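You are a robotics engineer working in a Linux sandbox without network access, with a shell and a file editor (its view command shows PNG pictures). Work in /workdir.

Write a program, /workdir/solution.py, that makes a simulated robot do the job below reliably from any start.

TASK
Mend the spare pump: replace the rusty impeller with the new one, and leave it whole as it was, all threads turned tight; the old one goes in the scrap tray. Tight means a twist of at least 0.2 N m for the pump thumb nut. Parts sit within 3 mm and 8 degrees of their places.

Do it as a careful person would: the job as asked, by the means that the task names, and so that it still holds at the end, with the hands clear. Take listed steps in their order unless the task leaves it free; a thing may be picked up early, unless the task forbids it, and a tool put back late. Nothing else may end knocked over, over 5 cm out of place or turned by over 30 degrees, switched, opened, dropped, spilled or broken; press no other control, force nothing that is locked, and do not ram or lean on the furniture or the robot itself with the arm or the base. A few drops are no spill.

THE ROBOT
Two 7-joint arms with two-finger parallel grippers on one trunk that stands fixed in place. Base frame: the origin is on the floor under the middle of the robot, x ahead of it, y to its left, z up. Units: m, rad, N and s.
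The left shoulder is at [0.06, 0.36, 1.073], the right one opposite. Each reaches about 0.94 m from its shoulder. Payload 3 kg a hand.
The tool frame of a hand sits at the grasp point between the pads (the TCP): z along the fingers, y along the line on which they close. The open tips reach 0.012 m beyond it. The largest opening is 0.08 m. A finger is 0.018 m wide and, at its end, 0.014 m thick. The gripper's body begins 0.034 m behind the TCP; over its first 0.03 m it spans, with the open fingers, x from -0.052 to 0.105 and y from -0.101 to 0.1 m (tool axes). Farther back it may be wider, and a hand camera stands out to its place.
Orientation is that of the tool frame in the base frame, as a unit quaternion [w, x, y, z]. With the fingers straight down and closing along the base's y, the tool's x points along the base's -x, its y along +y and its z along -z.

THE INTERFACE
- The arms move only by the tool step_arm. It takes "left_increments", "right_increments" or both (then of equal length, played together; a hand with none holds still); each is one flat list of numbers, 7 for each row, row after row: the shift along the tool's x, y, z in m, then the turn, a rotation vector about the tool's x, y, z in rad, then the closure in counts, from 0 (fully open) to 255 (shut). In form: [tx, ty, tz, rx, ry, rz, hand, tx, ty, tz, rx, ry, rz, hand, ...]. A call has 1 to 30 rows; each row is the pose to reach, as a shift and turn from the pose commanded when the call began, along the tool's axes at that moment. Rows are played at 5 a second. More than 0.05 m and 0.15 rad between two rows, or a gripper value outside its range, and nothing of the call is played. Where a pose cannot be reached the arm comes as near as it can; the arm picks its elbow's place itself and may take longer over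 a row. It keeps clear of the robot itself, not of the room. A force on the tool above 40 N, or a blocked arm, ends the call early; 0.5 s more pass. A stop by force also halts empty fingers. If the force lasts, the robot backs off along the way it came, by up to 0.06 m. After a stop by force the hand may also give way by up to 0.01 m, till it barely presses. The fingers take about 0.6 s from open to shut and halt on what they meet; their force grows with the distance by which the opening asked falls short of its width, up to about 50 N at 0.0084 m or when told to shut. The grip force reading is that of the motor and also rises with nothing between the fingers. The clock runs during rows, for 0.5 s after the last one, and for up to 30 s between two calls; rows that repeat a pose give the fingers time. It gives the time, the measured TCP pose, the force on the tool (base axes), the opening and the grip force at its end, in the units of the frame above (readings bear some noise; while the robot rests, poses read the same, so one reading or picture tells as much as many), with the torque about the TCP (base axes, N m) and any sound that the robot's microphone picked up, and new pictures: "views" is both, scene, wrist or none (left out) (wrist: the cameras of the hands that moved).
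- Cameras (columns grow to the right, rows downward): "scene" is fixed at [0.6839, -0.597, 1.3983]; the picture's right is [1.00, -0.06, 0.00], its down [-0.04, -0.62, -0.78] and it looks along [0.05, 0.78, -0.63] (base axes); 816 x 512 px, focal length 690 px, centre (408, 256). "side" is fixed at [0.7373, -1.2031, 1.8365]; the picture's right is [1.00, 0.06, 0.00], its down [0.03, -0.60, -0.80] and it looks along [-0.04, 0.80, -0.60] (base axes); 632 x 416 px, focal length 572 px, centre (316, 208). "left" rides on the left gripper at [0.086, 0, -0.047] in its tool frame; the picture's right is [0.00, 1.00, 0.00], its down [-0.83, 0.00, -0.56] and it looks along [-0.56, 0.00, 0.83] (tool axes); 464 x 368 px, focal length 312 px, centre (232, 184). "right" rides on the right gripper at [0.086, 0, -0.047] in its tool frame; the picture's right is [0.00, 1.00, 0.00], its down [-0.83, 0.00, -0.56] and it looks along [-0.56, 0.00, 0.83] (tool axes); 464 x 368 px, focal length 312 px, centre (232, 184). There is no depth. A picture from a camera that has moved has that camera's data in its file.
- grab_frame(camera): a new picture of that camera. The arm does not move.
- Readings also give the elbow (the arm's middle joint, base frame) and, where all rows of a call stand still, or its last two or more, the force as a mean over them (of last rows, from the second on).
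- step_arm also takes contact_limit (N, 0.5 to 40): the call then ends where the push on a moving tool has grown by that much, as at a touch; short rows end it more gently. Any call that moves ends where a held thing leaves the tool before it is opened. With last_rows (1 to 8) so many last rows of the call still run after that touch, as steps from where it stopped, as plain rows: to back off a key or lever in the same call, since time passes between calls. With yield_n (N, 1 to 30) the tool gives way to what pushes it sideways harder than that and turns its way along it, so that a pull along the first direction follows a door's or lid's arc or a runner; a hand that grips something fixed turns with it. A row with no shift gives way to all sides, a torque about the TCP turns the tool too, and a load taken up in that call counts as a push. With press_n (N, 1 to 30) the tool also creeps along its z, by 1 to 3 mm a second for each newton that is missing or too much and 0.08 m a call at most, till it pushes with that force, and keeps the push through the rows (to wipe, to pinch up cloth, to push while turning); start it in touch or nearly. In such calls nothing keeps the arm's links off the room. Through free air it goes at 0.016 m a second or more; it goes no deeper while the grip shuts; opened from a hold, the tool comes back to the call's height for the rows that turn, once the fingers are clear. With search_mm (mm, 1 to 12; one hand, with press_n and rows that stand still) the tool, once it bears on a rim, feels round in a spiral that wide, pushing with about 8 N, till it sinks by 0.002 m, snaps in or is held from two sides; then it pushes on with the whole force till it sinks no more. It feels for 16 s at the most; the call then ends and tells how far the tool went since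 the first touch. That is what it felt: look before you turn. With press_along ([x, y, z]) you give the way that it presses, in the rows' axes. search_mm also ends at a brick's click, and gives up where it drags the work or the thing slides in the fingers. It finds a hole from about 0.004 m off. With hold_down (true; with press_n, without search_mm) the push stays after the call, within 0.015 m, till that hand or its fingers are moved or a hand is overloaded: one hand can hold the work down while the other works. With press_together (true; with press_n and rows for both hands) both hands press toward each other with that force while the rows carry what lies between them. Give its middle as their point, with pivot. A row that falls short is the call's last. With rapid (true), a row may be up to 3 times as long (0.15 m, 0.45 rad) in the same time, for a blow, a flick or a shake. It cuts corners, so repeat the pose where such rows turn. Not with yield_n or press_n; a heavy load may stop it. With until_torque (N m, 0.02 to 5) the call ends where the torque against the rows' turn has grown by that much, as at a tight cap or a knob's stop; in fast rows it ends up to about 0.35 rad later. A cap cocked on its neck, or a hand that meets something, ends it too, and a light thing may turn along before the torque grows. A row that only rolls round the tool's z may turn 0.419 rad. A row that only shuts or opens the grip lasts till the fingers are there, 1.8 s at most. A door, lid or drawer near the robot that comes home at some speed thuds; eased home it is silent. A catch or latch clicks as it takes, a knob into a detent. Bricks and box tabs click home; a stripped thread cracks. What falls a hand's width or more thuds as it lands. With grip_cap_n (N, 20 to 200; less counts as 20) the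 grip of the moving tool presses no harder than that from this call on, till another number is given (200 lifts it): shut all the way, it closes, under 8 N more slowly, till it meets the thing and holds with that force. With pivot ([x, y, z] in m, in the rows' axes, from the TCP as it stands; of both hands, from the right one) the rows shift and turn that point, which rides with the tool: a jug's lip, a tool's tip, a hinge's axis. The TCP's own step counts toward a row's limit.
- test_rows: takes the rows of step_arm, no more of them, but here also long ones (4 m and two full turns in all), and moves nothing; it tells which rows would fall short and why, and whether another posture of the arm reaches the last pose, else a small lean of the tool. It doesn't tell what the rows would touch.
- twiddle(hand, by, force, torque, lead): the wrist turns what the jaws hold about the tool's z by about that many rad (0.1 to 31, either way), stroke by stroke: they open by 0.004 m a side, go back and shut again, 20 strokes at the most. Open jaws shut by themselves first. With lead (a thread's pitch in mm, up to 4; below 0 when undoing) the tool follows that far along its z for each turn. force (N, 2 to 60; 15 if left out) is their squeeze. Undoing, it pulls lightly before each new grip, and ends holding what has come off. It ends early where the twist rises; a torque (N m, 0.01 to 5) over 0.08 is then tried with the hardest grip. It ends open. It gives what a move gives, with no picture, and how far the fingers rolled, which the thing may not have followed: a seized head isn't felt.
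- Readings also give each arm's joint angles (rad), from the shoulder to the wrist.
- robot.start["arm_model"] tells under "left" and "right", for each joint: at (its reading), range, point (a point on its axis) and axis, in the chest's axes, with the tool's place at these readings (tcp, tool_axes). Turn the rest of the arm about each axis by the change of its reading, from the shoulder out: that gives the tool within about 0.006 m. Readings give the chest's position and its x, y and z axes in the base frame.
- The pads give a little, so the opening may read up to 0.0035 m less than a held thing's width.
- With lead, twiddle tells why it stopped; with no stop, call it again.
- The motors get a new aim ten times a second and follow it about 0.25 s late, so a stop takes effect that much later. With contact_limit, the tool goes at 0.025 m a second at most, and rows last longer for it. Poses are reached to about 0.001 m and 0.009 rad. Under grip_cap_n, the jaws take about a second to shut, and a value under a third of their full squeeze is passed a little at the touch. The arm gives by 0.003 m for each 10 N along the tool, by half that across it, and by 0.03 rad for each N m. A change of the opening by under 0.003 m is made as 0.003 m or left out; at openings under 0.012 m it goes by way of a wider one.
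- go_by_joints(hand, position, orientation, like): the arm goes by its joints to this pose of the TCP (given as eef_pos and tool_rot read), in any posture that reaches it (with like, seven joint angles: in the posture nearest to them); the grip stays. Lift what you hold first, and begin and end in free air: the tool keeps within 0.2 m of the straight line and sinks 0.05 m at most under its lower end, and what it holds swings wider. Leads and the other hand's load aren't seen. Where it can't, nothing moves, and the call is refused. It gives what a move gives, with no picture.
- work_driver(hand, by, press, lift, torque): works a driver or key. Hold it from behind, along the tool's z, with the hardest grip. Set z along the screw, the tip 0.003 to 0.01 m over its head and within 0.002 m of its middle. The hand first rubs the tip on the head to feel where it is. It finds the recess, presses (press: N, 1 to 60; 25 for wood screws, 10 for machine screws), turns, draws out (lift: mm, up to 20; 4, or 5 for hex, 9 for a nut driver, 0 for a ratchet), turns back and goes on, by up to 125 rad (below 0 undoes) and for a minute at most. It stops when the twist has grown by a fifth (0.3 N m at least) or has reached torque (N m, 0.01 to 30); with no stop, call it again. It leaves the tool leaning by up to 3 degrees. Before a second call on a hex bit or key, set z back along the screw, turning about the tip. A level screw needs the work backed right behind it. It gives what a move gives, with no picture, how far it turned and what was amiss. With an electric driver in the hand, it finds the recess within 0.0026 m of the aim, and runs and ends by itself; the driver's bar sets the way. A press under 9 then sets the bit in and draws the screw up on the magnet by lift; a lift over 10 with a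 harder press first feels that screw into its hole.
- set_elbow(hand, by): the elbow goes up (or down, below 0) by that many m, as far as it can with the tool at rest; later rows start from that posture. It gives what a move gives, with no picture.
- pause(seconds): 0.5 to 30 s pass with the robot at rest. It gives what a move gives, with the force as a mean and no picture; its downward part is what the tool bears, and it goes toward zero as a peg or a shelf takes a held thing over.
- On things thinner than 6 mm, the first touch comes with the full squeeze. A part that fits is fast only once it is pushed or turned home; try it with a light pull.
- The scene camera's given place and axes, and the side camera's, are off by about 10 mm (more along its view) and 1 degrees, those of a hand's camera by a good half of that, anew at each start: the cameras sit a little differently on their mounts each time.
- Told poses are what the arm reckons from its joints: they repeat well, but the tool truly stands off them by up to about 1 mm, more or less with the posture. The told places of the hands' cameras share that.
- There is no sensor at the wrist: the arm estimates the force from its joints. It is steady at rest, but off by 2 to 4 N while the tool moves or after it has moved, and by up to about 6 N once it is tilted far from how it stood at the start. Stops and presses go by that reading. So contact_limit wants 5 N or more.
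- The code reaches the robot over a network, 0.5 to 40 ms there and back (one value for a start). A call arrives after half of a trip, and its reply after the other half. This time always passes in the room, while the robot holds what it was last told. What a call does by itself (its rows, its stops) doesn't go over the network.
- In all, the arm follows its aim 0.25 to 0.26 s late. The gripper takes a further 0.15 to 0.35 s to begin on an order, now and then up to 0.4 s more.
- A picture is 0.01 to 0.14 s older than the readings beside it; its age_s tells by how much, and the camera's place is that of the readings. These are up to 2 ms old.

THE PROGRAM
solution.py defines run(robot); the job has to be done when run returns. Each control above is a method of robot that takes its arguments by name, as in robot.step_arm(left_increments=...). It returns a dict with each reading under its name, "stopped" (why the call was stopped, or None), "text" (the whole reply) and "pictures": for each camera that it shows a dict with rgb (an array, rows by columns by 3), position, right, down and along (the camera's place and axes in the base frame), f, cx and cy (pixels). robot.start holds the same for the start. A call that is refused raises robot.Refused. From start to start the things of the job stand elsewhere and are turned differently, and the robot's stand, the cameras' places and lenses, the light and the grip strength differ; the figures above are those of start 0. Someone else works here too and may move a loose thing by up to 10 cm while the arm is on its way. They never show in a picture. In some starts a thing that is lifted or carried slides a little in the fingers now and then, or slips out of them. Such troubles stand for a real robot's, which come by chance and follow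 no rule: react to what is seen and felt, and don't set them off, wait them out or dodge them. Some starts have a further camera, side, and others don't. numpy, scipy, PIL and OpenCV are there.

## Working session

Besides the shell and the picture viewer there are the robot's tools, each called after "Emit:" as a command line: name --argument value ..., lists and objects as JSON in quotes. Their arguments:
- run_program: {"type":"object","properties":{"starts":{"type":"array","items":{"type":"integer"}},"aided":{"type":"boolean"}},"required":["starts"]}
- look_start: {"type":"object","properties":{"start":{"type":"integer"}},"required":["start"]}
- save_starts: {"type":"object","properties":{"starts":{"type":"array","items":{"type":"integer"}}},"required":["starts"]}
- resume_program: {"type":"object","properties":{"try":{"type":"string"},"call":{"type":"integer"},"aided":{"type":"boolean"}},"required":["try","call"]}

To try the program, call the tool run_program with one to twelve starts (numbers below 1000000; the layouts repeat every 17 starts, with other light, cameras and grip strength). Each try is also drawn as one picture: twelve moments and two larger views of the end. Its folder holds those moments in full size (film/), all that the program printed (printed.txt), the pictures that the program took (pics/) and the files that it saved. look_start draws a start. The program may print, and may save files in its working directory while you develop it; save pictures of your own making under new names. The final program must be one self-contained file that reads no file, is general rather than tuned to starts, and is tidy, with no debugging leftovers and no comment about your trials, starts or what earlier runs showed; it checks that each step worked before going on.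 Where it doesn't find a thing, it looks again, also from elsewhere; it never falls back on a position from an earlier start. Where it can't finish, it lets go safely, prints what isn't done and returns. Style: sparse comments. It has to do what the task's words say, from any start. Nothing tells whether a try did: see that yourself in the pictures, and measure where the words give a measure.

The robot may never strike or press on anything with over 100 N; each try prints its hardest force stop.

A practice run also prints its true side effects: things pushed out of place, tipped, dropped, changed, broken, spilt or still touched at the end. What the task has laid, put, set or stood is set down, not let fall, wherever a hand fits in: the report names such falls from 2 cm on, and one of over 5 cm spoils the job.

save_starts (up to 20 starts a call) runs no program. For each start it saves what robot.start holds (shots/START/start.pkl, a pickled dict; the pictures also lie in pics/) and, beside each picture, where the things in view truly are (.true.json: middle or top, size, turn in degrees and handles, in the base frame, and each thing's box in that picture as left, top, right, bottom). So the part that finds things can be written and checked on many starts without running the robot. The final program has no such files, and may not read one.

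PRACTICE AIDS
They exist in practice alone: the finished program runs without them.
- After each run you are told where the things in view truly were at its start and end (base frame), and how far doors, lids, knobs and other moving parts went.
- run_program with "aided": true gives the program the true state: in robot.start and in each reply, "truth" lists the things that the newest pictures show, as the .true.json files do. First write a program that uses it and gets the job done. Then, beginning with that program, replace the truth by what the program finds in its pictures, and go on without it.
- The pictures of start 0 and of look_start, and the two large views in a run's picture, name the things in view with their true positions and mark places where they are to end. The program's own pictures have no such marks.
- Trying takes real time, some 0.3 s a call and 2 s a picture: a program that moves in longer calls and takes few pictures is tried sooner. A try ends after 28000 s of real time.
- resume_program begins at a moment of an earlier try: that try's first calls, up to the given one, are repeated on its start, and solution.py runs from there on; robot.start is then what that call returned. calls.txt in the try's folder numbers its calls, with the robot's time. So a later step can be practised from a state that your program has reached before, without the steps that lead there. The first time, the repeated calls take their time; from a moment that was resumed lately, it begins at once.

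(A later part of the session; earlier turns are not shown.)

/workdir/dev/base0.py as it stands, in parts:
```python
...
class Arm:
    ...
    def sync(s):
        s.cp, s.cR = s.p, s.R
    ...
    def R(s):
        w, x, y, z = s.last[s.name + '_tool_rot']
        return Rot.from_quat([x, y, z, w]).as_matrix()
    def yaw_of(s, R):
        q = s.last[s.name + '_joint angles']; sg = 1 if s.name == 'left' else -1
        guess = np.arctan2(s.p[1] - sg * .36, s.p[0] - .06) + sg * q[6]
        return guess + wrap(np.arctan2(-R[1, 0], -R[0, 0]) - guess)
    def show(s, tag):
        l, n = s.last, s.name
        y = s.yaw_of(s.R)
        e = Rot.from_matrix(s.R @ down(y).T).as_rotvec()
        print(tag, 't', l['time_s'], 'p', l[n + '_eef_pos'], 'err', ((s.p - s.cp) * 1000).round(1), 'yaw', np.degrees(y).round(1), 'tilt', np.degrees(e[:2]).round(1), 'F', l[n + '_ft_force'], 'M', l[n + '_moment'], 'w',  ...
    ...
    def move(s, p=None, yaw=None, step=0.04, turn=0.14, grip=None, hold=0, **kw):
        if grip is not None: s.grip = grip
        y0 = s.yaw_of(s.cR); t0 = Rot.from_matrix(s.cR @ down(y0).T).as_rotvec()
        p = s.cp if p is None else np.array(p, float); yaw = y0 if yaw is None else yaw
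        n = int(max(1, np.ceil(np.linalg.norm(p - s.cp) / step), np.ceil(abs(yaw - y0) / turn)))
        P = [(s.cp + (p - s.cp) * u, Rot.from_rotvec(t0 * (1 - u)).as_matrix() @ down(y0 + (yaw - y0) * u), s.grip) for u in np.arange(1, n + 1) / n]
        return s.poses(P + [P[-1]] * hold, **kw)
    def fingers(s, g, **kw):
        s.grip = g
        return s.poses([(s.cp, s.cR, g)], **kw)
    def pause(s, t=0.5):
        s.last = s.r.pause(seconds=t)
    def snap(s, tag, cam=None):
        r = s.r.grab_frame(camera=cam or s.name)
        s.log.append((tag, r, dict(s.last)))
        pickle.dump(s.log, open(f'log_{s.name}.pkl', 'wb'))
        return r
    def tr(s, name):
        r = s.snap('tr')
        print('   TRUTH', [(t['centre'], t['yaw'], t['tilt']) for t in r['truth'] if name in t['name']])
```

```bash
cd /workdir; cat > pr.sh <<'E'
sed -e 's/stopped in row \([0-9]*\) ([a-z]* hand): the force on the tool changed.*got/TOUCH/' -e "s/{'stops so far.*//" -e 's/ err \[0. 0. 0.\]//' "$@" | cut -c1-260
E
sh pr.sh runs/008_start2/printed.txt | sed 's/ M \[[^]]*\]//'; tail -1 runs/008_start2/calls.txt
```

```text
at t 512.2 p [0.5944, -0.2173, 0.7727] err [-0.6 -1.3 -0.3] yaw 46.7 tilt [0.1 0. ] F [0.2, 0.1, 0.5] w 0.0395 ff 0.1  
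shut t 513.4 p [0.5943, -0.2173, 0.7727] err [-0.7 -1.3 -0.3] yaw 46.7 tilt [0.1 0. ] F [0.2, 0.4, 0.6] w 0.0186 ff 37.2  
   TRUTH [([0.597, -0.216, 0.758], -163.0, 0)]
   TRUTH [([0.597, -0.216, 0.865], -163.0, 0)]
   TRUTH [([0.662, -0.103, 0.865], -164.0, 0)]
ins 0 0 0 t 523.1 p [0.6592, -0.1038, 0.8059] yaw 45.0 tilt [-0.1  0.2] F [-3.9, -0.5, -0.9] w 0.0186 ff 37.2 TOUCH 
   TRUTH [([0.662, -0.103, 0.791], -164.0, 0)]
ins 1 0 0 t 529.4 p [0.6618, -0.1039, 0.8218] yaw 45.0 tilt [-0.  -0.3] F [1.0, -0.5, -1.0] w 0.0186 ff 37.2 TOUCH 
   TRUTH [([0.664, -0.103, 0.807], -164.0, 0)]
ins 2 0 0 t 534.3 p [0.6622, -0.1026, 0.8247] yaw 45.0 tilt [-0.  -0.3] F [1.0, 0.3, -0.9] w 0.0186 ff 37.4 TOUCH 
   TRUTH [([0.665, -0.102, 0.81], -164.0, 0)]
ins 3 0 0 t 539.0 p [0.6631, -0.1033, 0.8251] yaw 44.9 tilt [0.2 0.1] F [0.2, -2.0, -1.4] w 0.0186 ff 37.2 TOUCH 
   TRUTH [([0.666, -0.102, 0.81], -164.0, 0)]
ins 0 -2 0 t 545.6 p [0.6591, -0.1042, 0.806] yaw 44.9 tilt [0.2 0.4] F [-0.7, 0.2, 0.5] w 0.0186 ff 37.1 TOUCH 
   TRUTH [([0.661, -0.103, 0.791], -164.0, 0)]
ins 0 0 6 t 553.3 p [0.6591, -0.1038, 0.806] yaw 50.8 tilt [-0.2 -0.2] F [-1.6, -1.0, 0.8] w 0.0186 ff 37.2 TOUCH 
   TRUTH [([0.661, -0.103, 0.791], -158.0, 0)]
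ins 0 0 12 t 559.4 p [0.6614, -0.1026, 0.8218] yaw 57.2 tilt [-0.2  0.1] F [-0.6, 0.7, -2.3] w 0.0186 ff 36.9 TOUCH 
   TRUTH [([0.663, -0.101, 0.807], -152.0, 1)]
ins 0 0 25 t 565.1 p [0.6596, -0.1042, 0.8191] yaw 69.6 tilt [ 0.1 -0.2] F [-0.6, -1.0, 0.2] w 0.0186 ff 36.5 TOUCH 
   TRUTH [([0.661, -0.103, 0.804], -140.0, 0)]
ins 0 0 0 t 571.2 p [0.6601, -0.1015, 0.8217] yaw 45.4 tilt [ 0.1 -0.1] F [0.4, 0.9, -0.9] w 0.0186 ff 37.3 TOUCH 
   TRUTH [([0.662, -0.101, 0.807], -164.0, 1)]
   TRUTH [([0.661, -0.103, 0.791], -165.0, 0)]
shut t 582.1 p [0.73, -0.3099, 0.7707] err [-1.  -1.1  0.7] yaw 44.9 tilt [-0.1 -0. ] F [-0.7, 0.5, 0.5] w 0.0357 ff 37.3  
   TRUTH [([0.739, -0.302, 0.87], -45.0, 0)]
   TRUTH [([0.67, -0.096, 0.869], -45.0, 0)]
ins 0 0 0 t 592.3 p [0.6601, -0.1022, 0.8227] yaw 44.9 tilt [-0.1 -0. ] F [-2.1, -0.8, 3.8] w 0.0357 ff 36.8 TOUCH 
   TRUTH [([0.669, -0.094, 0.812], -45.0, 0)]
ins 1 0 0 t 598.2 p [0.6605, -0.1027, 0.8483] yaw 44.9 tilt [-0.1  0.1] F [-1.2, -1.5, -0.4] w 0.0357 ff 37.1 TOUCH 
   TRUTH [([0.67, -0.095, 0.838], -45.0, 0)]
ins 2 0 0 t 602.4 p [0.663, -0.1021, 0.8496] yaw 44.9 tilt [-0.1 -0. ] F [0.3, -0.6, 1.7] w 0.0357 ff 37.2 TOUCH 
   TRUTH [([0.672, -0.094, 0.839], -45.0, 0)]
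ins 3 0 0 t 606.6 p [0.663, -0.1023, 0.8499] yaw 44.8 tilt [-0.1 -0. ] F [-1.2, -1.4, 0.0] w 0.0357 ff 37.2 TOUCH 
   TRUTH [([0.672, -0.094, 0.839], -45.0, 0)]
ins 0 -2 0 t 613.4 p [0.6599, -0.1033, 0.8226] yaw 45.3 tilt [ 0.  -0.1] F [0.5, -1.3, 1.2] w 0.0357 ff 37.2 TOUCH 
   TRUTH [([0.669, -0.095, 0.812], -45.0, 0)]
ins 0 0 1 t 622.0 p [0.6594, -0.1032, 0.8229] yaw 45.9 tilt [0.2 0.2] F [1.2, -0.2, 0.9] w 0.0357 ff 37.1 TOUCH 
   TRUTH [([0.669, -0.095, 0.812], -44.0, 0)]
ins 0 0 2 t 628.0 p [0.6607, -0.1023, 0.8496] yaw 47.0 tilt [ 0.1 -0.2] F [-0.4, -1.1, -0.9] w 0.0357 ff 36.8 TOUCH 
   TRUTH [([0.67, -0.094, 0.839], -43.0, 0)]
ins 0 0 4 t 632.2 p [0.6603, -0.1018, 0.8497] yaw 48.9 tilt [0.1 0. ] F [0.4, -1.8, -1.1] w 0.0357 ff 36.8 TOUCH 
   TRUTH [([0.669, -0.093, 0.839], -41.0, 0)]
ins 0 0 0 t 639.0 p [0.66, -0.1027, 0.8226] yaw 45.2 tilt [-0.   0.1] F [-1.1, -0.4, 0.6] w 0.0357 ff 36.9 TOUCH 
   TRUTH [([0.669, -0.095, 0.812], -45.0, 0)]
   TRUTH [([0.668, -0.095, 0.812], -45.0, 0)]
shut t 649.6 p [0.5338, -0.1461, 0.7845] err [-0.2 -0.1 -0.1] yaw -45.0 tilt [0.2 0.2] F [0.3, -1.2, 0.6] w 0.0 ff 25.4  
   TRUTH [([0.535, -0.146, 0.748], -127.0, 0), ([0.498, -0.11, 0.748], 43.0, 0), ([0.47, -0.078, 0.748], 126.0, 0)]
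ins 0 0 t 660.3 p [0.6753, -0.1584, 0.8311] yaw 134.7 tilt [-0.3  0.2] F [1.3, -0.4, 1.0] w 0.0 ff 25.9 TOUCH 
   TRUTH [([0.535, -0.146, 0.748], -127.0, 0), ([0.498, -0.11, 0.748], 43.0, 0), ([0.47, -0.078, 0.748], 126.0, 0)]
ins 1 0 t 664.7 p [0.6765, -0.1582, 0.8312] yaw 135.2 tilt [-0.1 -0.2] F [1.1, -0.6, -0.1] w 0.0 ff 25.4 TOUCH 
   TRUTH [([0.535, -0.146, 0.748], -127.0, 0), ([0.498, -0.11, 0.748], 43.0, 0), ([0.47, -0.078, 0.748], 126.0, 0)]
ins 2 0 t 669.0 p [0.6774, -0.1582, 0.831] yaw 135.2 tilt [-0.1 -0.2] F [0.4, 0.0, 0.0] w 0.0 ff 25.4 TOUCH 
   TRUTH [([0.535, -0.146, 0.748], -127.0, 0), ([0.498, -0.11, 0.748], 43.0, 0), ([0.47, -0.078, 0.748], 126.0, 0)]
ins 3 0 t 673.5 p [0.6785, -0.1579, 0.8311] yaw 135.2 tilt [0.3 0.4] F [-0.6, 0.0, 0.2] w 0.0 ff 25.3 TOUCH 
   TRUTH [([0.535, -0.146, 0.748], -127.0, 0), ([0.498, -0.11, 0.748], 43.0, 0), ([0.47, -0.078, 0.748], 126.0, 0)]
ins 0 -2 t 677.8 p [0.6759, -0.1598, 0.8311] yaw 135.2 tilt [-0.1 -0.2] F [-0.4, -0.1, -0.3] w 0.0 ff 25.6 TOUCH 
   TRUTH [([0.535, -0.146, 0.748], -127.0, 0), ([0.498, -0.11, 0.748], 43.0, 0), ([0.47, -0.078, 0.748], 126.0, 0)]
ins 0 0 t 682.2 p [0.6751, -0.1578, 0.831] yaw 135.2 tilt [-0.1 -0.2] F [1.1, 0.3, 1.4] w 0.0 ff 24.8 TOUCH 
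   TRUTH [([0.535, -0.146, 0.748], -127.0, 0), ([0.498, -0.11, 0.748], 43.0, 0), ([0.47, -0.078, 0.748], 126.0, 0)]
385 682.2 s grab_frame
```

```bash
cd /workdir; awk '$2>638 && $2<650' runs/008_start2/calls.txt; cat > dev/e5.py <<'E'
def run(robot):
    a = Arm(robot, 'right'); Y = np.radians(45)
    def fetch(s, n):
        a.move([*s, 0.88], Y, grip=110); a.move([*s, 0.80]); a.snap('nut'); a.move([*s, 0.755], step=0.005, hold=2); a.snap('nut')
        a.fingers(255, grip_cap_n=200); a.show('shut'); a.tr('nut'); a.move([*s, 0.87], step=0.01); a.move([*n, 0.87], 3 * Y)
    s = np.array([0.5345, -0.1455]); n = np.array([0.6755, -0.158])
    a.grip = 130
    a.move([*s, 0.88], 0.2, grip=140); a.move([*s, 0.80]); a.snap('nut'); a.move([*s, 0.755], step=0.005, hold=2, contact_limit=8); a.snap('nut')
    a.fingers(255, grip_cap_n=200); a.show('shut'); a.tr('nut'); a.move([*s, 0.87], step=0.01); a.move([*n, 0.87], 3 * Y)
    L = ((0, 0), (1, 0), (2, 0), (3, 0), (0, -2), (0, 2), (-2, 0), (0, 0))
    for i, (dx, dy) in enumerate(L):
        p = n + np.array([dx, dy]) / 1000
        a.move([*p, 0.84], hold=2)
        a.move([*p, 0.817], step=0.002, contact_limit=6); a.show(f'ins {dx} {dy}'); a.tr('nut')
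        if i == len(L) - 1: break
        a.move([*a.cp[:2], 0.84], step=0.003)
    z = a.p[2] - 0.001
    for j in range(17):
        z -= 0.000625
        a.move([*n, z], -Y, turn=0.4 if j < 10 else 0.11, rapid=j < 10, until_torque=0.5); a.show(' turned'); a.tr('nut')
        if a.last['stopped']: print(a.last['stopped']); break
        z = a.p[2] - 0.0005
        a.fingers(135)
        a.move([*n, z], 3 * Y, turn=0.4)
        a.fingers(255); a.show(' shut')
    a.pause(); a.show('pause')
    a.fingers(135); a.show('open')
    a.move([*n, z], 3 * Y, turn=0.4, rapid=True); a.show('back')
E
cat dev/base0.py dev/e5.py > solution.py
```

```text
349 639.0 s step_arm
350 639.0 s grab_frame
351 640.2 s step_arm
352 642.0 s step_arm
353 642.0 s grab_frame
354 645.1 s step_arm
355 646.2 s step_arm
356 646.2 s grab_frame
357 647.7 s step_arm
358 647.8 s grab_frame
359 649.6 s step_arm
360 649.7 s grab_frame
```

Emit:
resume_program --try "008_start2" --call 352 --aided true

```text
start 2: the program ran to its end; ended at 783 s after 100 calls; force stops 1, the hardest at 40 N; side effects: sp cover is still touched; picture: runs/009_start2/film.png
truly, at the start (base frame, m): new impeller middle [0.596, -0.216, 0.758], turned -163.0 degrees; clear pump cover middle [0.669, -0.095, 0.812], turned -45.0 degrees; pump thumb nut middle [0.702, -0.062, 0.809], turned -45.0 degrees; pump thumb nut middle [0.605, -0.088, 0.809], turned -45.0 degrees; pump thumb nut middle [0.676, -0.159, 0.809], turned -45.0 degrees; rusty impeller middle [0.661, -0.103, 0.791], turned -45.0 degrees; scrap top [0.495, 0.099, 0.744], turned -45.0 degrees; scrap tray middle [0.495, 0.099, 0.755], turned -45.0 degrees; leaflet middle [0.796, 0.118, 0.873], turned -44.0 degrees
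truly, at the end (base frame, m): new impeller middle [0.661, -0.103, 0.791], turned -165.0 degrees; clear pump cover middle [0.668, -0.095, 0.812], turned -45.0 degrees; pump thumb nut middle [0.676, -0.159, 0.81], turned 118.0 degrees; pump thumb nut middle [0.498, -0.11, 0.748], turned 43.0 degrees; pump thumb nut middle [0.47, -0.078, 0.748], turned 126.0 degrees; rusty impeller middle [0.496, 0.099, 0.762], turned -45.0 degrees; scrap top [0.495, 0.099, 0.744], turned -45.0 degrees; leaflet middle [0.796, 0.118, 0.873], turned -44.0 degrees; scrap tray middle [0.495, 0.099, 0.755], turned -45.0 degrees
[0.6761, -0.1586, 0.8151] err [ 0.6 -0.6  0.3] yaw 134.6 tilt [0.3 0. ] F [1.7, 2.9, -0.4] M [-0.03, 0.0, 0.23] w 0.0255 ff 36.8  
 turned t 749.7 p [0.6751, -0.1574, 0.8141] err [-0.4  0.6 -0.1] yaw -45.5 tilt [ 0.2 -0.1] F [-1.6, 4.0, -0.5] M [0.0, -0.05, 0.04] w 0.0255 ff 37.0  
   TRUTH [([0.676, -0.159, 0.811], 179.0, 0), ([0.498, -0.11, 0.748], 43.0, 0), ([0.47, -0.078, 0.748], 126.0, 0)]
 shut t 754.6 p [0.6761, -0.1583, 0.8142] err [ 0.6 -0.3  0.6] yaw 135.0 tilt [ 0.2 -0.2] F [0.8, 0.9, -0.1] M [0.33, 0.19, -0.03] w 0.0255 ff 36.9  
 turned t 758.4 p [0.6749, -0.1573, 0.8136] err [-0.6  0.7  0.6] yaw -45.4 tilt [0.4 0.2] F [-0.1, 4.2, 1.5] M [-0.02, -0.02, 0.24] w 0.0255 ff 36.9  
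   TRUTH [([0.676, -0.159, 0.811], 0.0, 0), ([0.498, -0.11, 0.748], 43.0, 0), ([0.47, -0.078, 0.748], 126.0, 0)]
 shut t 763.3 p [0.6761, -0.1583, 0.8141] err [ 0.6 -0.3  1. ] yaw 134.8 tilt [ 0.3 -0.1] F [3.9, -0.4, -0.8] M [0.29, 0.18, 0.18] w 0.0255 ff 36.9  
 turned t 772.0 p [0.6747, -0.1572, 0.8135] err [-0.8  0.8  1. ] yaw -45.0 tilt [ 0.6 -0. ] F [0.1, 4.2, 2.6] M [0.25, 0.3, 0.26] w 0.0255 ff 36.9  
   TRUTH [([0.676, -0.159, 0.81], -180.0, 0), ([0.498, -0.11, 0.748], 43.0, 0), ([0.47, -0.078, 0.748], 126.0, 0)]
 shut t 776.4 p [0.6797, -0.1621, 0.8137] err [ 4.2 -4.1  0.7] yaw 135.2 tilt [ 0.  -0.5] F [11.0, -6.2, -0.2] M [0.26, 0.23, -0.03] w 0.0255 ff 37.0  {'stops so far': '1, the hardest at 40 N'}
 turned t 779.8 p [0.6735, -0.1639, 0.8135] err [0. 0. 0.] yaw 71.2 tilt [-0.   0.8] F [1.6, -2.6, 1.2] M [0.64, 0.46, 0.24] w 0.0255 ff 36.7 stopped in row 12 (right hand): the torque grew by the amount asked; the commanded pose is now the measured one {'stops so far': '1, the hardest at 40 N'}
   TRUTH [([0.676, -0.159, 0.81], 118.0, 0), ([0.498, -0.11, 0.748], 43.0, 0), ([0.47, -0.078, 0.748], 126.0, 0)]
stopped in row 12 (right hand): the torque grew by the amount asked; the commanded pose is now the measured one
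pause t 780.9 p [0.6735, -0.1639, 0.8135] err [0. 0. 0.] yaw 70.9 tilt [-0.   0.8] F [1.5, -2.8, 0.7] M [0.63, 0.46, 0.23] w 0.0255 ff 37.2  {'stops so far': '1, the hardest at 40 N'}
open t 781.8 p [0.6746, -0.1632, 0.8138] err [1.1 0.7 0.3] yaw 70.9 tilt [-0.4  0.8] F [0.0, -0.6, 0.9] M [0.45, 0.1, 0.21] w 0.0376 ff 0.2  {'stops so far': '1, the hardest at 40 N'}
back t 782.9 p [0.6798, -0.1606, 0.813] err [ 4.3 -2.6  0.6] yaw 134.7 tilt [-0.6 -0.8] F [9.8, -6.0, 0.2] M [-0.08, 0.13, -0.2] w 0.0376 ff 1.0  {'stops so far': '1, the hardest at 40 N'}
```

```bash
cd /workdir; sh pr.sh runs/009_start2/printed.txt | sed 's/, (\[0.498.*//; s/ tilt \[[^]]*\]//; s/ err \[[^]]*\]//' | grep -v '^ shut'; tail -1 runs/009_start2/calls.txt
```

```text
shut t 648.6 p [0.5345, -0.1455, 0.7549] yaw 11.4 F [0.3, -1.8, 1.7] M [0.17, 0.17, 0.17] w 0.0255 ff 37.1  
   TRUTH [([0.535, -0.146, 0.748], -127.0, 0)
ins 0 0 t 659.1 p [0.6754, -0.1576, 0.8247] yaw 135.1 F [1.4, -0.2, 0.7] M [0.06, 0.16, 0.21] w 0.0255 ff 37.2 TOUCH 
   TRUTH [([0.676, -0.159, 0.817], -3.0, 0)
ins 1 0 t 663.8 p [0.6761, -0.1583, 0.8327] yaw 135.1 F [-1.3, 2.7, 1.7] M [-0.06, 0.02, 0.21] w 0.0255 ff 37.0 TOUCH 
   TRUTH [([0.677, -0.159, 0.825], -3.0, 0)
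ins 2 0 t 667.7 p [0.6784, -0.1588, 0.8341] yaw 135.0 F [-0.7, 1.1, 2.5] M [-0.09, -0.16, 0.26] w 0.0255 ff 36.8 TOUCH 
   TRUTH [([0.679, -0.16, 0.827], -3.0, 1)
ins 3 0 t 671.3 p [0.6782, -0.1572, 0.834] yaw 135.0 F [-0.9, 0.3, 1.0] M [0.0, -0.12, 0.18] w 0.0255 ff 36.8 TOUCH 
   TRUTH [([0.679, -0.158, 0.826], -3.0, 0)
ins 0 -2 t 675.2 p [0.676, -0.1605, 0.834] yaw 135.0 F [-2.2, 0.0, 0.8] M [0.06, -0.32, 0.27] w 0.0255 ff 37.5 TOUCH 
   TRUTH [([0.677, -0.162, 0.826], -3.0, 0)
ins 0 2 t 679.4 p [0.6756, -0.1571, 0.8324] yaw 135.0 F [0.1, -2.2, -0.2] M [0.31, 0.11, 0.18] w 0.0255 ff 36.9 TOUCH 
   TRUTH [([0.676, -0.158, 0.825], -3.0, 1)
ins -2 0 t 683.3 p [0.6731, -0.1565, 0.8341] yaw 135.0 F [-0.5, -1.0, 0.4] M [0.29, 0.05, 0.24] w 0.0255 ff 37.3 TOUCH 
   TRUTH [([0.674, -0.157, 0.827], -2.0, 0)
ins 0 0 t 687.9 p [0.6754, -0.1576, 0.8249] yaw 135.1 F [-0.8, -0.5, 1.0] M [0.22, 0.07, 0.33] w 0.0255 ff 36.8 TOUCH 
   TRUTH [([0.676, -0.159, 0.817], -2.0, 0)
 turned t 690.1 p [0.6757, -0.158, 0.8241] yaw -45.6 F [0.8, 3.0, 1.1] M [0.1, -0.07, 0.1] w 0.0255 ff 37.4  
   TRUTH [([0.676, -0.159, 0.816], 177.0, 0)
 turned t 698.0 p [0.6752, -0.1576, 0.8224] yaw -45.5 F [-1.2, 3.1, -0.1] M [0.15, 0.16, 0.08] w 0.0258 ff 36.9  
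   TRUTH [([0.676, -0.159, 0.816], -1.0, 0)
 turned t 705.5 p [0.6755, -0.1579, 0.8208] yaw -45.6 F [-2.7, 3.6, -1.3] M [0.09, -0.06, 0.16] w 0.0258 ff 37.1  
   TRUTH [([0.676, -0.159, 0.815], 179.0, 0)
 turned t 713.4 p [0.6753, -0.1576, 0.8196] yaw -45.4 F [0.3, 1.7, -1.2] M [0.36, 0.03, 0.09] w 0.0258 ff 37.0  
   TRUTH [([0.676, -0.159, 0.814], -2.0, 0)
 turned t 719.8 p [0.6754, -0.1579, 0.8187] yaw -45.5 F [-0.6, 4.6, -1.2] M [-0.04, 0.27, 0.18] w 0.0258 ff 37.0  
   TRUTH [([0.676, -0.159, 0.814], 179.0, 0)
 turned t 728.1 p [0.6751, -0.1574, 0.8178] yaw -45.5 F [-0.9, 4.2, -1.5] M [0.25, 0.14, 0.08] w 0.0258 ff 37.0  
   TRUTH [([0.676, -0.159, 0.813], -1.0, 0)
 turned t 735.5 p [0.6755, -0.1579, 0.8165] yaw -45.5 F [-1.5, 4.2, -0.9] M [0.13, 0.17, 0.14] w 0.0258 ff 36.7  
   TRUTH [([0.676, -0.159, 0.813], 179.0, 0)
 turned t 743.1 p [0.6756, -0.158, 0.8153] yaw -45.6 F [-2.0, 1.8, 0.1] M [0.3, 0.0, 0.16] w 0.0255 ff 37.3  
   TRUTH [([0.676, -0.159, 0.812], -2.0, 0)
 turned t 749.7 p [0.6751, -0.1574, 0.8141] yaw -45.5 F [-1.6, 4.0, -0.5] M [0.0, -0.05, 0.04] w 0.0255 ff 37.0  
   TRUTH [([0.676, -0.159, 0.811], 179.0, 0)
 turned t 758.4 p [0.6749, -0.1573, 0.8136] yaw -45.4 F [-0.1, 4.2, 1.5] M [-0.02, -0.02, 0.24] w 0.0255 ff 36.9  
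   TRUTH [([0.676, -0.159, 0.811], 0.0, 0)
 turned t 772.0 p [0.6747, -0.1572, 0.8135] yaw -45.0 F [0.1, 4.2, 2.6] M [0.25, 0.3, 0.26] w 0.0255 ff 36.9  
   TRUTH [([0.676, -0.159, 0.81], -180.0, 0)
 turned t 779.8 p [0.6735, -0.1639, 0.8135] yaw 71.2 F [1.6, -2.6, 1.2] M [0.64, 0.46, 0.24] w 0.0255 ff 36.7 stopped in row 12 (right hand): the torque grew by the amount asked; the commanded pose is now the measured one 
   TRUTH [([0.676, -0.159, 0.81], 118.0, 0)
stopped in row 12 (right hand): the torque grew by the amount asked; the commanded pose is now the measured one
pause t 780.9 p [0.6735, -0.1639, 0.8135] yaw 70.9 F [1.5, -2.8, 0.7] M [0.63, 0.46, 0.23] w 0.0255 ff 37.2  
open t 781.8 p [0.6746, -0.1632, 0.8138] yaw 70.9 F [0.0, -0.6, 0.9] M [0.45, 0.1, 0.21] w 0.0376 ff 0.2  
back t 782.9 p [0.6798, -0.1606, 0.813] yaw 134.7 F [9.8, -6.0, 0.2] M [-0.08, 0.13, -0.2] w 0.0376 ff 1.0  
452 782.9 s step_arm
```

```bash
cd /workdir; awk '$2>771 && $2<775' runs/009_start2/calls.txt; cat > dev/e6.py <<'E'
import time
def run(robot):
    a = Arm(robot, 'right'); Y = np.radians(45); n = np.array([0.6755, -0.158]); z = 0.817
    t0 = time.time()
    def T(): return [(t['centre'][2], t['yaw']) for t in a.last['truth'] if 'nut' in t['name'] and t['centre'][2] > .8]
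    def sh(tag): print(tag, round(np.degrees(a.yaw_of(a.cR)), 1), round(np.degrees(a.yaw_of(a.R)), 1), a.last['right_moment'][2], T(), (a.last['stopped'] or '')[:70], [k for k in a.last if 'sound' in k or 'hear' in k])
    a.fingers(135); a.move([*n, z]); a.move([*n, z], 3 * Y, turn=0.4); a.fingers(255); a.tr('nut'); sh('shut')
    for k in range(1, 19):
        a.move([*n, z], 3 * Y - np.radians(10 * k), turn=0.06); sh('t')
        if a.last['right_moment'][2] > 0.75: break
    a.tr('nut')
    for cap, tq, turn in ((200, 0.3, 0.03), (200, 0.4, 0.03), (20, 3, 0.05), (200, 0.4, 0.2), (200, 3, 0.05), (200, 3, 0.3)):
        a.fingers(135); sh('open'); a.move([*n, z], 3 * Y, turn=0.4); sh('back'); a.move([*n, z], 3 * Y - 0.1, turn=0.05); sh('free turn')
        a.fingers(255, grip_cap_n=cap); sh('shut')
        a.move([*n, z], 3 * Y - 0.9, turn=turn, until_torque=tq); sh(f'turn {cap} {tq} {turn}'); a.tr('nut')
    print(time.time() - t0, a.last['time_s'] - robot.start['time_s'])
E
cat dev/base0.py dev/e6.py > solution.py
```

```text
443 772.0 s step_arm
444 772.1 s grab_frame
445 773.1 s step_arm
```

Emit:
resume_program --try "009_start2" --call 443 --aided true

```text
start 2: the program ran to its end; ended at 849 s after 60 calls; force stops 1, the hardest at 40 N; side effects: sp nut is still touched; picture: runs/010_start2/film.png
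truly, at the start (base frame, m): new impeller middle [0.596, -0.216, 0.758], turned -163.0 degrees; clear pump cover middle [0.669, -0.095, 0.812], turned -45.0 degrees; pump thumb nut middle [0.702, -0.062, 0.809], turned -45.0 degrees; pump thumb nut middle [0.605, -0.088, 0.809], turned -45.0 degrees; pump thumb nut middle [0.676, -0.159, 0.809], turned -45.0 degrees; rusty impeller middle [0.661, -0.103, 0.791], turned -45.0 degrees; scrap top [0.495, 0.099, 0.744], turned -45.0 degrees; scrap tray middle [0.495, 0.099, 0.755], turned -45.0 degrees; leaflet middle [0.796, 0.118, 0.873], turned -44.0 degrees
truly, at the end (base frame, m): new impeller middle [0.661, -0.103, 0.791], turned -165.0 degrees; clear pump cover middle [0.668, -0.094, 0.812], turned -45.0 degrees; pump thumb nut middle [0.676, -0.159, 0.809], turned -28.0 degrees; pump thumb nut middle [0.498, -0.11, 0.748], turned 43.0 degrees; pump thumb nut middle [0.47, -0.078, 0.748], turned 126.0 degrees; rusty impeller middle [0.496, 0.099, 0.762], turned -45.0 degrees; scrap top [0.495, 0.099, 0.744], turned -45.0 degrees; leaflet middle [0.796, 0.118, 0.873], turned -44.0 degrees; scrap tray middle [0.495, 0.099, 0.755], turned -45.0 degrees
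 []
t -15.0 -14.8 0.21 [(0.81, 30.0)]  []
t -25.0 -25.0 0.22 [(0.81, 20.0)]  []
t -35.0 -34.9 0.08 [(0.81, 10.0)]  []
t -45.0 -44.7 0.24 [(0.809, 0.0)]  []
   TRUTH [([0.676, -0.159, 0.809], 0.0, 0), ([0.498, -0.11, 0.748], 43.0, 0), ([0.47, -0.078, 0.748], 126.0, 0)]
open -45.0 -44.7 0.11 [(0.809, 0.0)]  []
back 135.0 135.8 0.18 [(0.809, 1.0)]  []
free turn 129.3 129.5 0.11 [(0.809, 1.0)]  []
shut 129.3 129.5 0.19 [(0.809, 1.0)]  []
turn 200 0.3 0.03 111.8 111.8 0.09 [(0.809, -17.0)] stopped in row 12 (right hand): the torque grew by the amount asked; t []
   TRUTH [([0.676, -0.159, 0.809], -17.0, 0), ([0.498, -0.11, 0.748], 43.0, 0), ([0.47, -0.078, 0.748], 126.0, 0)]
open 111.8 111.9 0.18 [(0.809, -17.0)]  []
back 135.0 135.4 0.12 [(0.809, -17.0)]  []
free turn 129.3 129.6 0.24 [(0.809, -17.0)]  []
shut 129.3 129.6 0.17 [(0.809, -17.0)]  []
turn 200 0.4 0.03 83.4 84.0 0.11 [(0.809, -27.0)]  []
   TRUTH [([0.676, -0.159, 0.809], -27.0, 0), ([0.498, -0.11, 0.748], 43.0, 0), ([0.47, -0.078, 0.748], 126.0, 0)]
open 83.4 83.5 0.13 [(0.809, -27.0)]  []
back 135.0 135.6 0.11 [(0.809, -27.0)]  []
free turn 129.3 129.6 0.1 [(0.809, -27.0)]  []
shut 129.3 129.6 0.14 [(0.809, -27.0)]  []
turn 20 3 0.05 83.4 84.0 -0.01 [(0.809, -27.0)]  []
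   TRUTH [([0.676, -0.159, 0.809], -27.0, 0), ([0.498, -0.11, 0.748], 43.0, 0), ([0.47, -0.078, 0.748], 126.0, 0)]
open 83.4 83.8 -0.03 [(0.809, -27.0)]  []
back 135.0 135.6 0.17 [(0.809, -27.0)]  []
free turn 129.3 129.4 0.14 [(0.809, -27.0)]  []
shut 129.3 129.6 0.23 [(0.809, -27.0)]  []
turn 200 0.4 0.2 106.4 106.4 0.19 [(0.809, -27.0)] stopped in row 4 (right hand): the torque grew by the amount asked; th []
   TRUTH [([0.676, -0.159, 0.809], -27.0, 0), ([0.498, -0.11, 0.748], 43.0, 0), ([0.47, -0.078, 0.748], 126.0, 0)]
open 106.4 106.5 0.2 [(0.809, -27.0)]  []
back 135.0 135.3 0.12 [(0.809, -27.0)]  []
free turn 129.3 129.4 0.23 [(0.809, -27.0)]  []
shut 129.3 129.4 0.27 [(0.809, -27.0)]  []
turn 200 3 0.05 83.4 83.5 0.14 [(0.809, -28.0)]  []
   TRUTH [([0.676, -0.159, 0.809], -28.0, 0), ([0.498, -0.11, 0.748], 43.0, 0), ([0.47, -0.078, 0.748], 126.0, 0)]
open 83.4 83.5 0.06 [(0.809, -28.0)]  []
back 135.0 135.6 0.1 [(0.809, -28.0)]  []
free turn 129.3 129.4 0.12 [(0.809, -28.0)]  []
shut 129.3 129.6 0.2 [(0.809, -28.0)]  []
turn 200 3 0.3 83.4 83.5 0.24 [(0.809, -28.0)]  []
   TRUTH [([0.676, -0.159, 0.809], -28.0, 0), ([0.498, -0.11, 0.748], 43.0, 0), ([0.47, -0.078, 0.748], 126.0, 0)]
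199.0894079208374 77.10000000000002
```

```bash
cd /workdir; sh pr.sh runs/010_start2/printed.txt | sed 's/, (\[0.498.*//' | head -48; tail -1 runs/010_start2/calls.txt
```

```text
   TRUTH [([0.676, -0.159, 0.81], -179.0, 0)
shut 135.0 135.3 0.1 [(0.81, -179.0)]  []
t 125.0 125.1 -0.01 [(0.81, 170.0)]  []
t 115.0 115.1 0.18 [(0.81, 160.0)]  []
t 105.0 105.2 0.16 [(0.81, 150.0)]  []
t 95.0 95.1 0.12 [(0.81, 140.0)]  []
t 85.0 85.1 0.33 [(0.81, 130.0)]  []
t 75.0 75.0 0.18 [(0.81, 120.0)]  []
t 65.0 65.0 0.17 [(0.81, 110.0)]  []
t 55.0 55.0 0.16 [(0.81, 100.0)]  []
t 45.0 45.4 0.2 [(0.81, 91.0)]  []
t 35.0 35.2 0.13 [(0.81, 80.0)]  []
t 25.0 25.1 0.0 [(0.81, 70.0)]  []
t 15.0 15.2 -0.07 [(0.81, 60.0)]  []
t 5.0 4.9 -0.04 [(0.81, 50.0)]  []
t -5.0 -5.2 0.16 [(0.81, 40.0)]  []
t -15.0 -14.8 0.21 [(0.81, 30.0)]  []
t -25.0 -25.0 0.22 [(0.81, 20.0)]  []
t -35.0 -34.9 0.08 [(0.81, 10.0)]  []
t -45.0 -44.7 0.24 [(0.809, 0.0)]  []
   TRUTH [([0.676, -0.159, 0.809], 0.0, 0)
open -45.0 -44.7 0.11 [(0.809, 0.0)]  []
back 135.0 135.8 0.18 [(0.809, 1.0)]  []
free turn 129.3 129.5 0.11 [(0.809, 1.0)]  []
shut 129.3 129.5 0.19 [(0.809, 1.0)]  []
turn 200 0.3 0.03 111.8 111.8 0.09 [(0.809, -17.0)] stopped in row 12 (right hand): the torque grew by the amount asked; t []
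   TRUTH [([0.676, -0.159, 0.809], -17.0, 0)
open 111.8 111.9 0.18 [(0.809, -17.0)]  []
back 135.0 135.4 0.12 [(0.809, -17.0)]  []
free turn 129.3 129.6 0.24 [(0.809, -17.0)]  []
shut 129.3 129.6 0.17 [(0.809, -17.0)]  []
turn 200 0.4 0.03 83.4 84.0 0.11 [(0.809, -27.0)]  []
   TRUTH [([0.676, -0.159, 0.809], -27.0, 0)
open 83.4 83.5 0.13 [(0.809, -27.0)]  []
back 135.0 135.6 0.11 [(0.809, -27.0)]  []
free turn 129.3 129.6 0.1 [(0.809, -27.0)]  []
shut 129.3 129.6 0.14 [(0.809, -27.0)]  []
turn 20 3 0.05 83.4 84.0 -0.01 [(0.809, -27.0)]  []
   TRUTH [([0.676, -0.159, 0.809], -27.0, 0)
open 83.4 83.8 -0.03 [(0.809, -27.0)]  []
back 135.0 135.6 0.17 [(0.809, -27.0)]  []
free turn 129.3 129.4 0.14 [(0.809, -27.0)]  []
shut 129.3 129.6 0.23 [(0.809, -27.0)]  []
turn 200 0.4 0.2 106.4 106.4 0.19 [(0.809, -27.0)] stopped in row 4 (right hand): the torque grew by the amount asked; th []
   TRUTH [([0.676, -0.159, 0.809], -27.0, 0)
open 106.4 106.5 0.2 [(0.809, -27.0)]  []
back 135.0 135.3 0.12 [(0.809, -27.0)]  []
free turn 129.3 129.4 0.23 [(0.809, -27.0)]  []
503 849.1 s grab_frame
```

```bash
cd /workdir; cat > dev/e7.py <<'E'
import time
def run(robot):
    a = Arm(robot, 'right'); Y = np.radians(45); n = np.array([0.6755, -0.158]); z = 0.816
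    t0 = time.time()
    def T(): return [(t['centre'][2], t['yaw']) for t in a.last['truth'] if 'nut' in t['name'] and t['centre'][2] > .8]
    def sh(tag): print(tag, a.last['time_s'], round(np.degrees(a.yaw_of(a.R)), 1), a.p, a.last['right_moment'][2], T(), (a.last['stopped'] or '')[:200], {k: v for k, v in a.last.items() if not k.startswith(('left', 'right', 'chest', 'time', 'text', 'stop', 'truth', 'pictures'))})
    a.fingers(135); a.move([*n, z]); a.move([*n, z], 3 * Y, turn=0.4); a.fingers(255); a.tr('nut'); sh('shut')
    a.move([*n, z], -Y, turn=0.4); sh('turned')
    for tq in (0.22, 0.3, 0.4, 0.6):
        a.fingers(135); a.move([*n, z], 2 * Y, turn=0.4); sh('back')
        a.last = robot.twiddle(hand='right', by=1.1, force=20, torque=tq, lead=1.25); a.sync(); sh(f'twiddle {tq}')
    for g in (135, 255):
      for turn in (0.04, 0.15):
        for tq in (0.1, 0.2, 0.3, 0.4, 0.5):
            if g == 135 and tq > 0.3: continue
            if g == 255 and tq < 0.3: continue
            if g == 255: a.fingers(135)
            a.move([*n, z], 2 * Y, turn=0.4, rapid=True, grip=135)
            if g == 255: a.fingers(g, grip_cap_n=200)
            a.move([*n, z], 2 * Y - 0.6, turn=turn, until_torque=tq); sh(f'turn g{g} tq{tq} v{turn}')
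    print(time.time() - t0, a.last['time_s'] - robot.start['time_s'])
E
cat dev/base0.py dev/e7.py > solution.py
```

```text
(no output)
```

Emit:
resume_program --try "009_start2" --call 443 --aided true

```text
start 2: the program ran to its end; ended at 879 s after 54 calls; force stops 1, the hardest at 40 N; side effects: sp nut is still touched; picture: runs/011_start2/film.png
truly, at the start (base frame, m): new impeller middle [0.596, -0.216, 0.758], turned -163.0 degrees; clear pump cover middle [0.669, -0.095, 0.812], turned -45.0 degrees; pump thumb nut middle [0.702, -0.062, 0.809], turned -45.0 degrees; pump thumb nut middle [0.605, -0.088, 0.809], turned -45.0 degrees; pump thumb nut middle [0.676, -0.159, 0.809], turned -45.0 degrees; rusty impeller middle [0.661, -0.103, 0.791], turned -45.0 degrees; scrap top [0.495, 0.099, 0.744], turned -45.0 degrees; scrap tray middle [0.495, 0.099, 0.755], turned -45.0 degrees; leaflet middle [0.796, 0.118, 0.873], turned -44.0 degrees
truly, at the end (base frame, m): new impeller middle [0.661, -0.103, 0.791], turned -165.0 degrees; clear pump cover middle [0.668, -0.094, 0.812], turned -45.0 degrees; pump thumb nut middle [0.676, -0.159, 0.809], turned -28.0 degrees; pump thumb nut middle [0.498, -0.11, 0.748], turned 43.0 degrees; pump thumb nut middle [0.47, -0.078, 0.748], turned 126.0 degrees; rusty impeller middle [0.496, 0.099, 0.762], turned -45.0 degrees; scrap top [0.495, 0.099, 0.744], turned -45.0 degrees; leaflet middle [0.796, 0.118, 0.873], turned -44.0 degrees; scrap tray middle [0.495, 0.099, 0.755], turned -45.0 degrees
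r {'fingers rolled': 0.471, 'strokes': 2}
back 798.2 90.2 [ 0.6753 -0.158   0.816 ] 0.13 [(0.809, -16.0)]  {}
twiddle 0.3 807.1 26.8 [ 0.6761 -0.1594  0.8158] 0.1 [(0.809, -19.0)]  {'fingers rolled': 1.1, 'strokes': 2}
back 809.5 90.6 [ 0.6744 -0.1568  0.8163] 0.15 [(0.809, -19.0)]  {}
twiddle 0.4 818.4 27.0 [ 0.6763 -0.1589  0.8166] 0.08 [(0.809, -20.0)]  {'fingers rolled': 1.1, 'strokes': 2}
back 820.8 90.3 [ 0.6751 -0.1567  0.8166] 0.13 [(0.809, -20.0)]  {}
twiddle 0.6 829.5 26.8 [ 0.6764 -0.1588  0.817 ] 0.16 [(0.809, -20.0)]  {'fingers rolled': 1.1, 'strokes': 2}
turn g135 tq0.1 v0.04 835.1 56.2 [ 0.675  -0.1568  0.8159] 0.3 [(0.809, -20.0)] stopped in row 15 (right hand): the torque grew by the amount asked; the commanded pose is now the measured one {}
turn g135 tq0.2 v0.04 838.9 67.0 [ 0.6756 -0.1583  0.8161] 0.25 [(0.809, -20.0)] stopped in row 11 (right hand): the torque grew by the amount asked; the commanded pose is now the measured one {}
turn g135 tq0.3 v0.04 843.5 55.5 [ 0.6753 -0.1578  0.8154] 0.09 [(0.809, -20.0)]  {}
turn g135 tq0.1 v0.15 845.4 83.7 [ 0.6752 -0.1572  0.8156] 0.13 [(0.809, -20.0)] stopped in row 3 (right hand): the torque grew by the amount asked; the commanded pose is now the measured one {}
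turn g135 tq0.2 v0.15 847.9 55.4 [ 0.6757 -0.1587  0.8161] 0.08 [(0.809, -20.0)]  {}
turn g135 tq0.3 v0.15 850.2 55.0 [ 0.676  -0.1588  0.8164] 0.35 [(0.809, -20.0)]  {}
turn g255 tq0.3 v0.04 854.6 81.1 [ 0.6756 -0.1583  0.8162] 0.09 [(0.809, -23.0)] stopped in row 5 (right hand): the torque grew by the amount asked; the commanded pose is now the measured one {}
turn g255 tq0.4 v0.04 860.3 74.8 [ 0.6756 -0.1574  0.8159] 0.12 [(0.809, -26.0)] stopped in row 8 (right hand): the torque grew by the amount asked; the commanded pose is now the measured one {}
turn g255 tq0.5 v0.04 865.4 75.9 [ 0.6756 -0.1582  0.8157] 0.26 [(0.809, -27.0)] stopped in row 8 (right hand): the torque grew by the amount asked; the commanded pose is now the measured one {}
turn g255 tq0.3 v0.15 869.5 76.1 [ 0.6757 -0.1578  0.8156] 0.34 [(0.809, -27.0)] stopped in row 4 (right hand): the torque grew by the amount asked; the commanded pose is now the measured one {}
turn g255 tq0.4 v0.15 873.6 74.7 [ 0.6758 -0.1576  0.8155] 0.28 [(0.809, -28.0)] stopped in row 3 (right hand): the torque grew by the amount asked; the commanded pose is now the measured one {}
turn g255 tq0.5 v0.15 878.5 55.9 [ 0.6755 -0.1581  0.8161] 0.33 [(0.809, -28.0)]  {}
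242.4517331123352 106.5
```

```bash
cd /workdir; cat runs/011_start2/printed.txt | head -12
```

```text
   TRUTH [([0.676, -0.159, 0.81], -180.0, 0), ([0.498, -0.11, 0.748], 43.0, 0), ([0.47, -0.078, 0.748], 126.0, 0)]
shut 777.6 134.9 [ 0.6758 -0.1578  0.8167] 0.12 [(0.81, -180.0)]  {}
turned 779.8 -45.0 [ 0.6756 -0.158   0.8156] 0.18 [(0.809, 1.0)]  {}
back 782.4 90.6 [ 0.6751 -0.1574  0.8163] 0.06 [(0.809, 0.0)]  {}
twiddle 0.22 796.4 86.5 [ 0.6755 -0.1582  0.8161] 0.12 [(0.809, -16.0)] the twist at the wrist rose to the torque asked for {'fingers rolled': 0.471, 'strokes': 2}
back 798.2 90.2 [ 0.6753 -0.158   0.816 ] 0.13 [(0.809, -16.0)]  {}
twiddle 0.3 807.1 26.8 [ 0.6761 -0.1594  0.8158] 0.1 [(0.809, -19.0)]  {'fingers rolled': 1.1, 'strokes': 2}
back 809.5 90.6 [ 0.6744 -0.1568  0.8163] 0.15 [(0.809, -19.0)]  {}
twiddle 0.4 818.4 27.0 [ 0.6763 -0.1589  0.8166] 0.08 [(0.809, -20.0)]  {'fingers rolled': 1.1, 'strokes': 2}
back 820.8 90.3 [ 0.6751 -0.1567  0.8166] 0.13 [(0.809, -20.0)]  {}
twiddle 0.6 829.5 26.8 [ 0.6764 -0.1588  0.817 ] 0.16 [(0.809, -20.0)]  {'fingers rolled': 1.1, 'strokes': 2}
turn g135 tq0.1 v0.04 835.1 56.2 [ 0.675  -0.1568  0.8159] 0.3 [(0.809, -20.0)] stopped in row 15 (right hand): the torque grew by the amount asked; the commanded pose is now the measured one {}
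```

```bash
cd /workdir; cat > dev/e8.py <<'E'
import time
def run(robot):
    t0 = time.time()
    a = Arm(robot, 'right'); b = Arm(robot, 'left')
    known = {}
    def get(n):
        for t in a.last['truth']: known[t['name']] = t
        return np.array(known[n]['centre'])
    c = get('rusty impeller')[:2]; Y = np.radians(known['rusty impeller']['yaw'] + 90)
    b.move([0.36, 0.42, 1.1], 0)
    az = np.arctan2(c[1] + .36, c[0] - .06); u = np.array([np.cos(az), np.sin(az)])
    def snap(tag):
        r = a.snap(tag)
        for t in r['truth']: known[t['name']] = t
        t = known['new impeller']
        print(tag, a.last['time_s'], a.p, round(np.degrees(a.yaw_of(a.R)), 1), a.last['right_gripper_width'], a.last['right_finger_force'], t['centre'], t['yaw'], t['tilt'], (a.R.T @ (np.array(t['centre']) - a.p) * 1000).round(1) if a.grip == 255 else '', known['scrap tray']['centre'], (a.last['stopped'] or '')[:90], {k: v for k, v in a.last.items() if not k.startswith(('left', 'right', 'chest', 'time', 'text', 'stop', 'truth', 'pictures'))})
    a.move([*(c - .05 * u), 1.06], az, hold=1); snap('over')
    for z, dy in ((0.96, -1.5), (0.91, 0), (0.90, 1.5), (0.915, 3.0)):
        a.move([*c, z], az + dy, turn=0.4, rapid=True, hold=2); snap('pump')
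    a.move([*c, 0.88], Y, turn=0.4, rapid=True, hold=2); snap('pump')
    a.move([*c, 0.852], grip=190); a.move([*c, 0.835], step=0.002, contact_limit=5); a.show('touch')
    a.move([*c, 0.90], grip=60)
    p = get('new impeller')[:2]
    a.move([*p, 0.90], hold=1); snap('imp')
    p = get('new impeller')[:2]
    a.move([*p, 0.90]); a.move([*p, 0.83], hold=1); snap('imp')
    if np.linalg.norm(get('new impeller')[:2] - p) > .003:
        p = get('new impeller')[:2]; a.move([*a.cp[:2], 0.86]); a.move([*p, 0.86]); a.move([*p, 0.83], hold=1); snap('imp')
    a.move([*p, 0.773], grip=120, step=0.005, contact_limit=10, hold=1)
    a.fingers(255); snap('held')
    a.move([*p, 0.86], step=0.015); snap('held')
    a.move([*(p - 0.1 * u), 0.87], Y + .5, step=0.02); a.move([*p, 0.86], Y, step=0.02); snap('held')
    a.move([*p, 0.785], step=0.02); a.move([*p, 0.765], step=0.002, contact_limit=5); snap('down')
    a.fingers(100); a.move([*p, 0.86], hold=1); snap('imp')
    print(time.time() - t0, a.last['time_s'])
E
cat dev/base0.py dev/e8.py > solution.py
```

```text
(no output)
```

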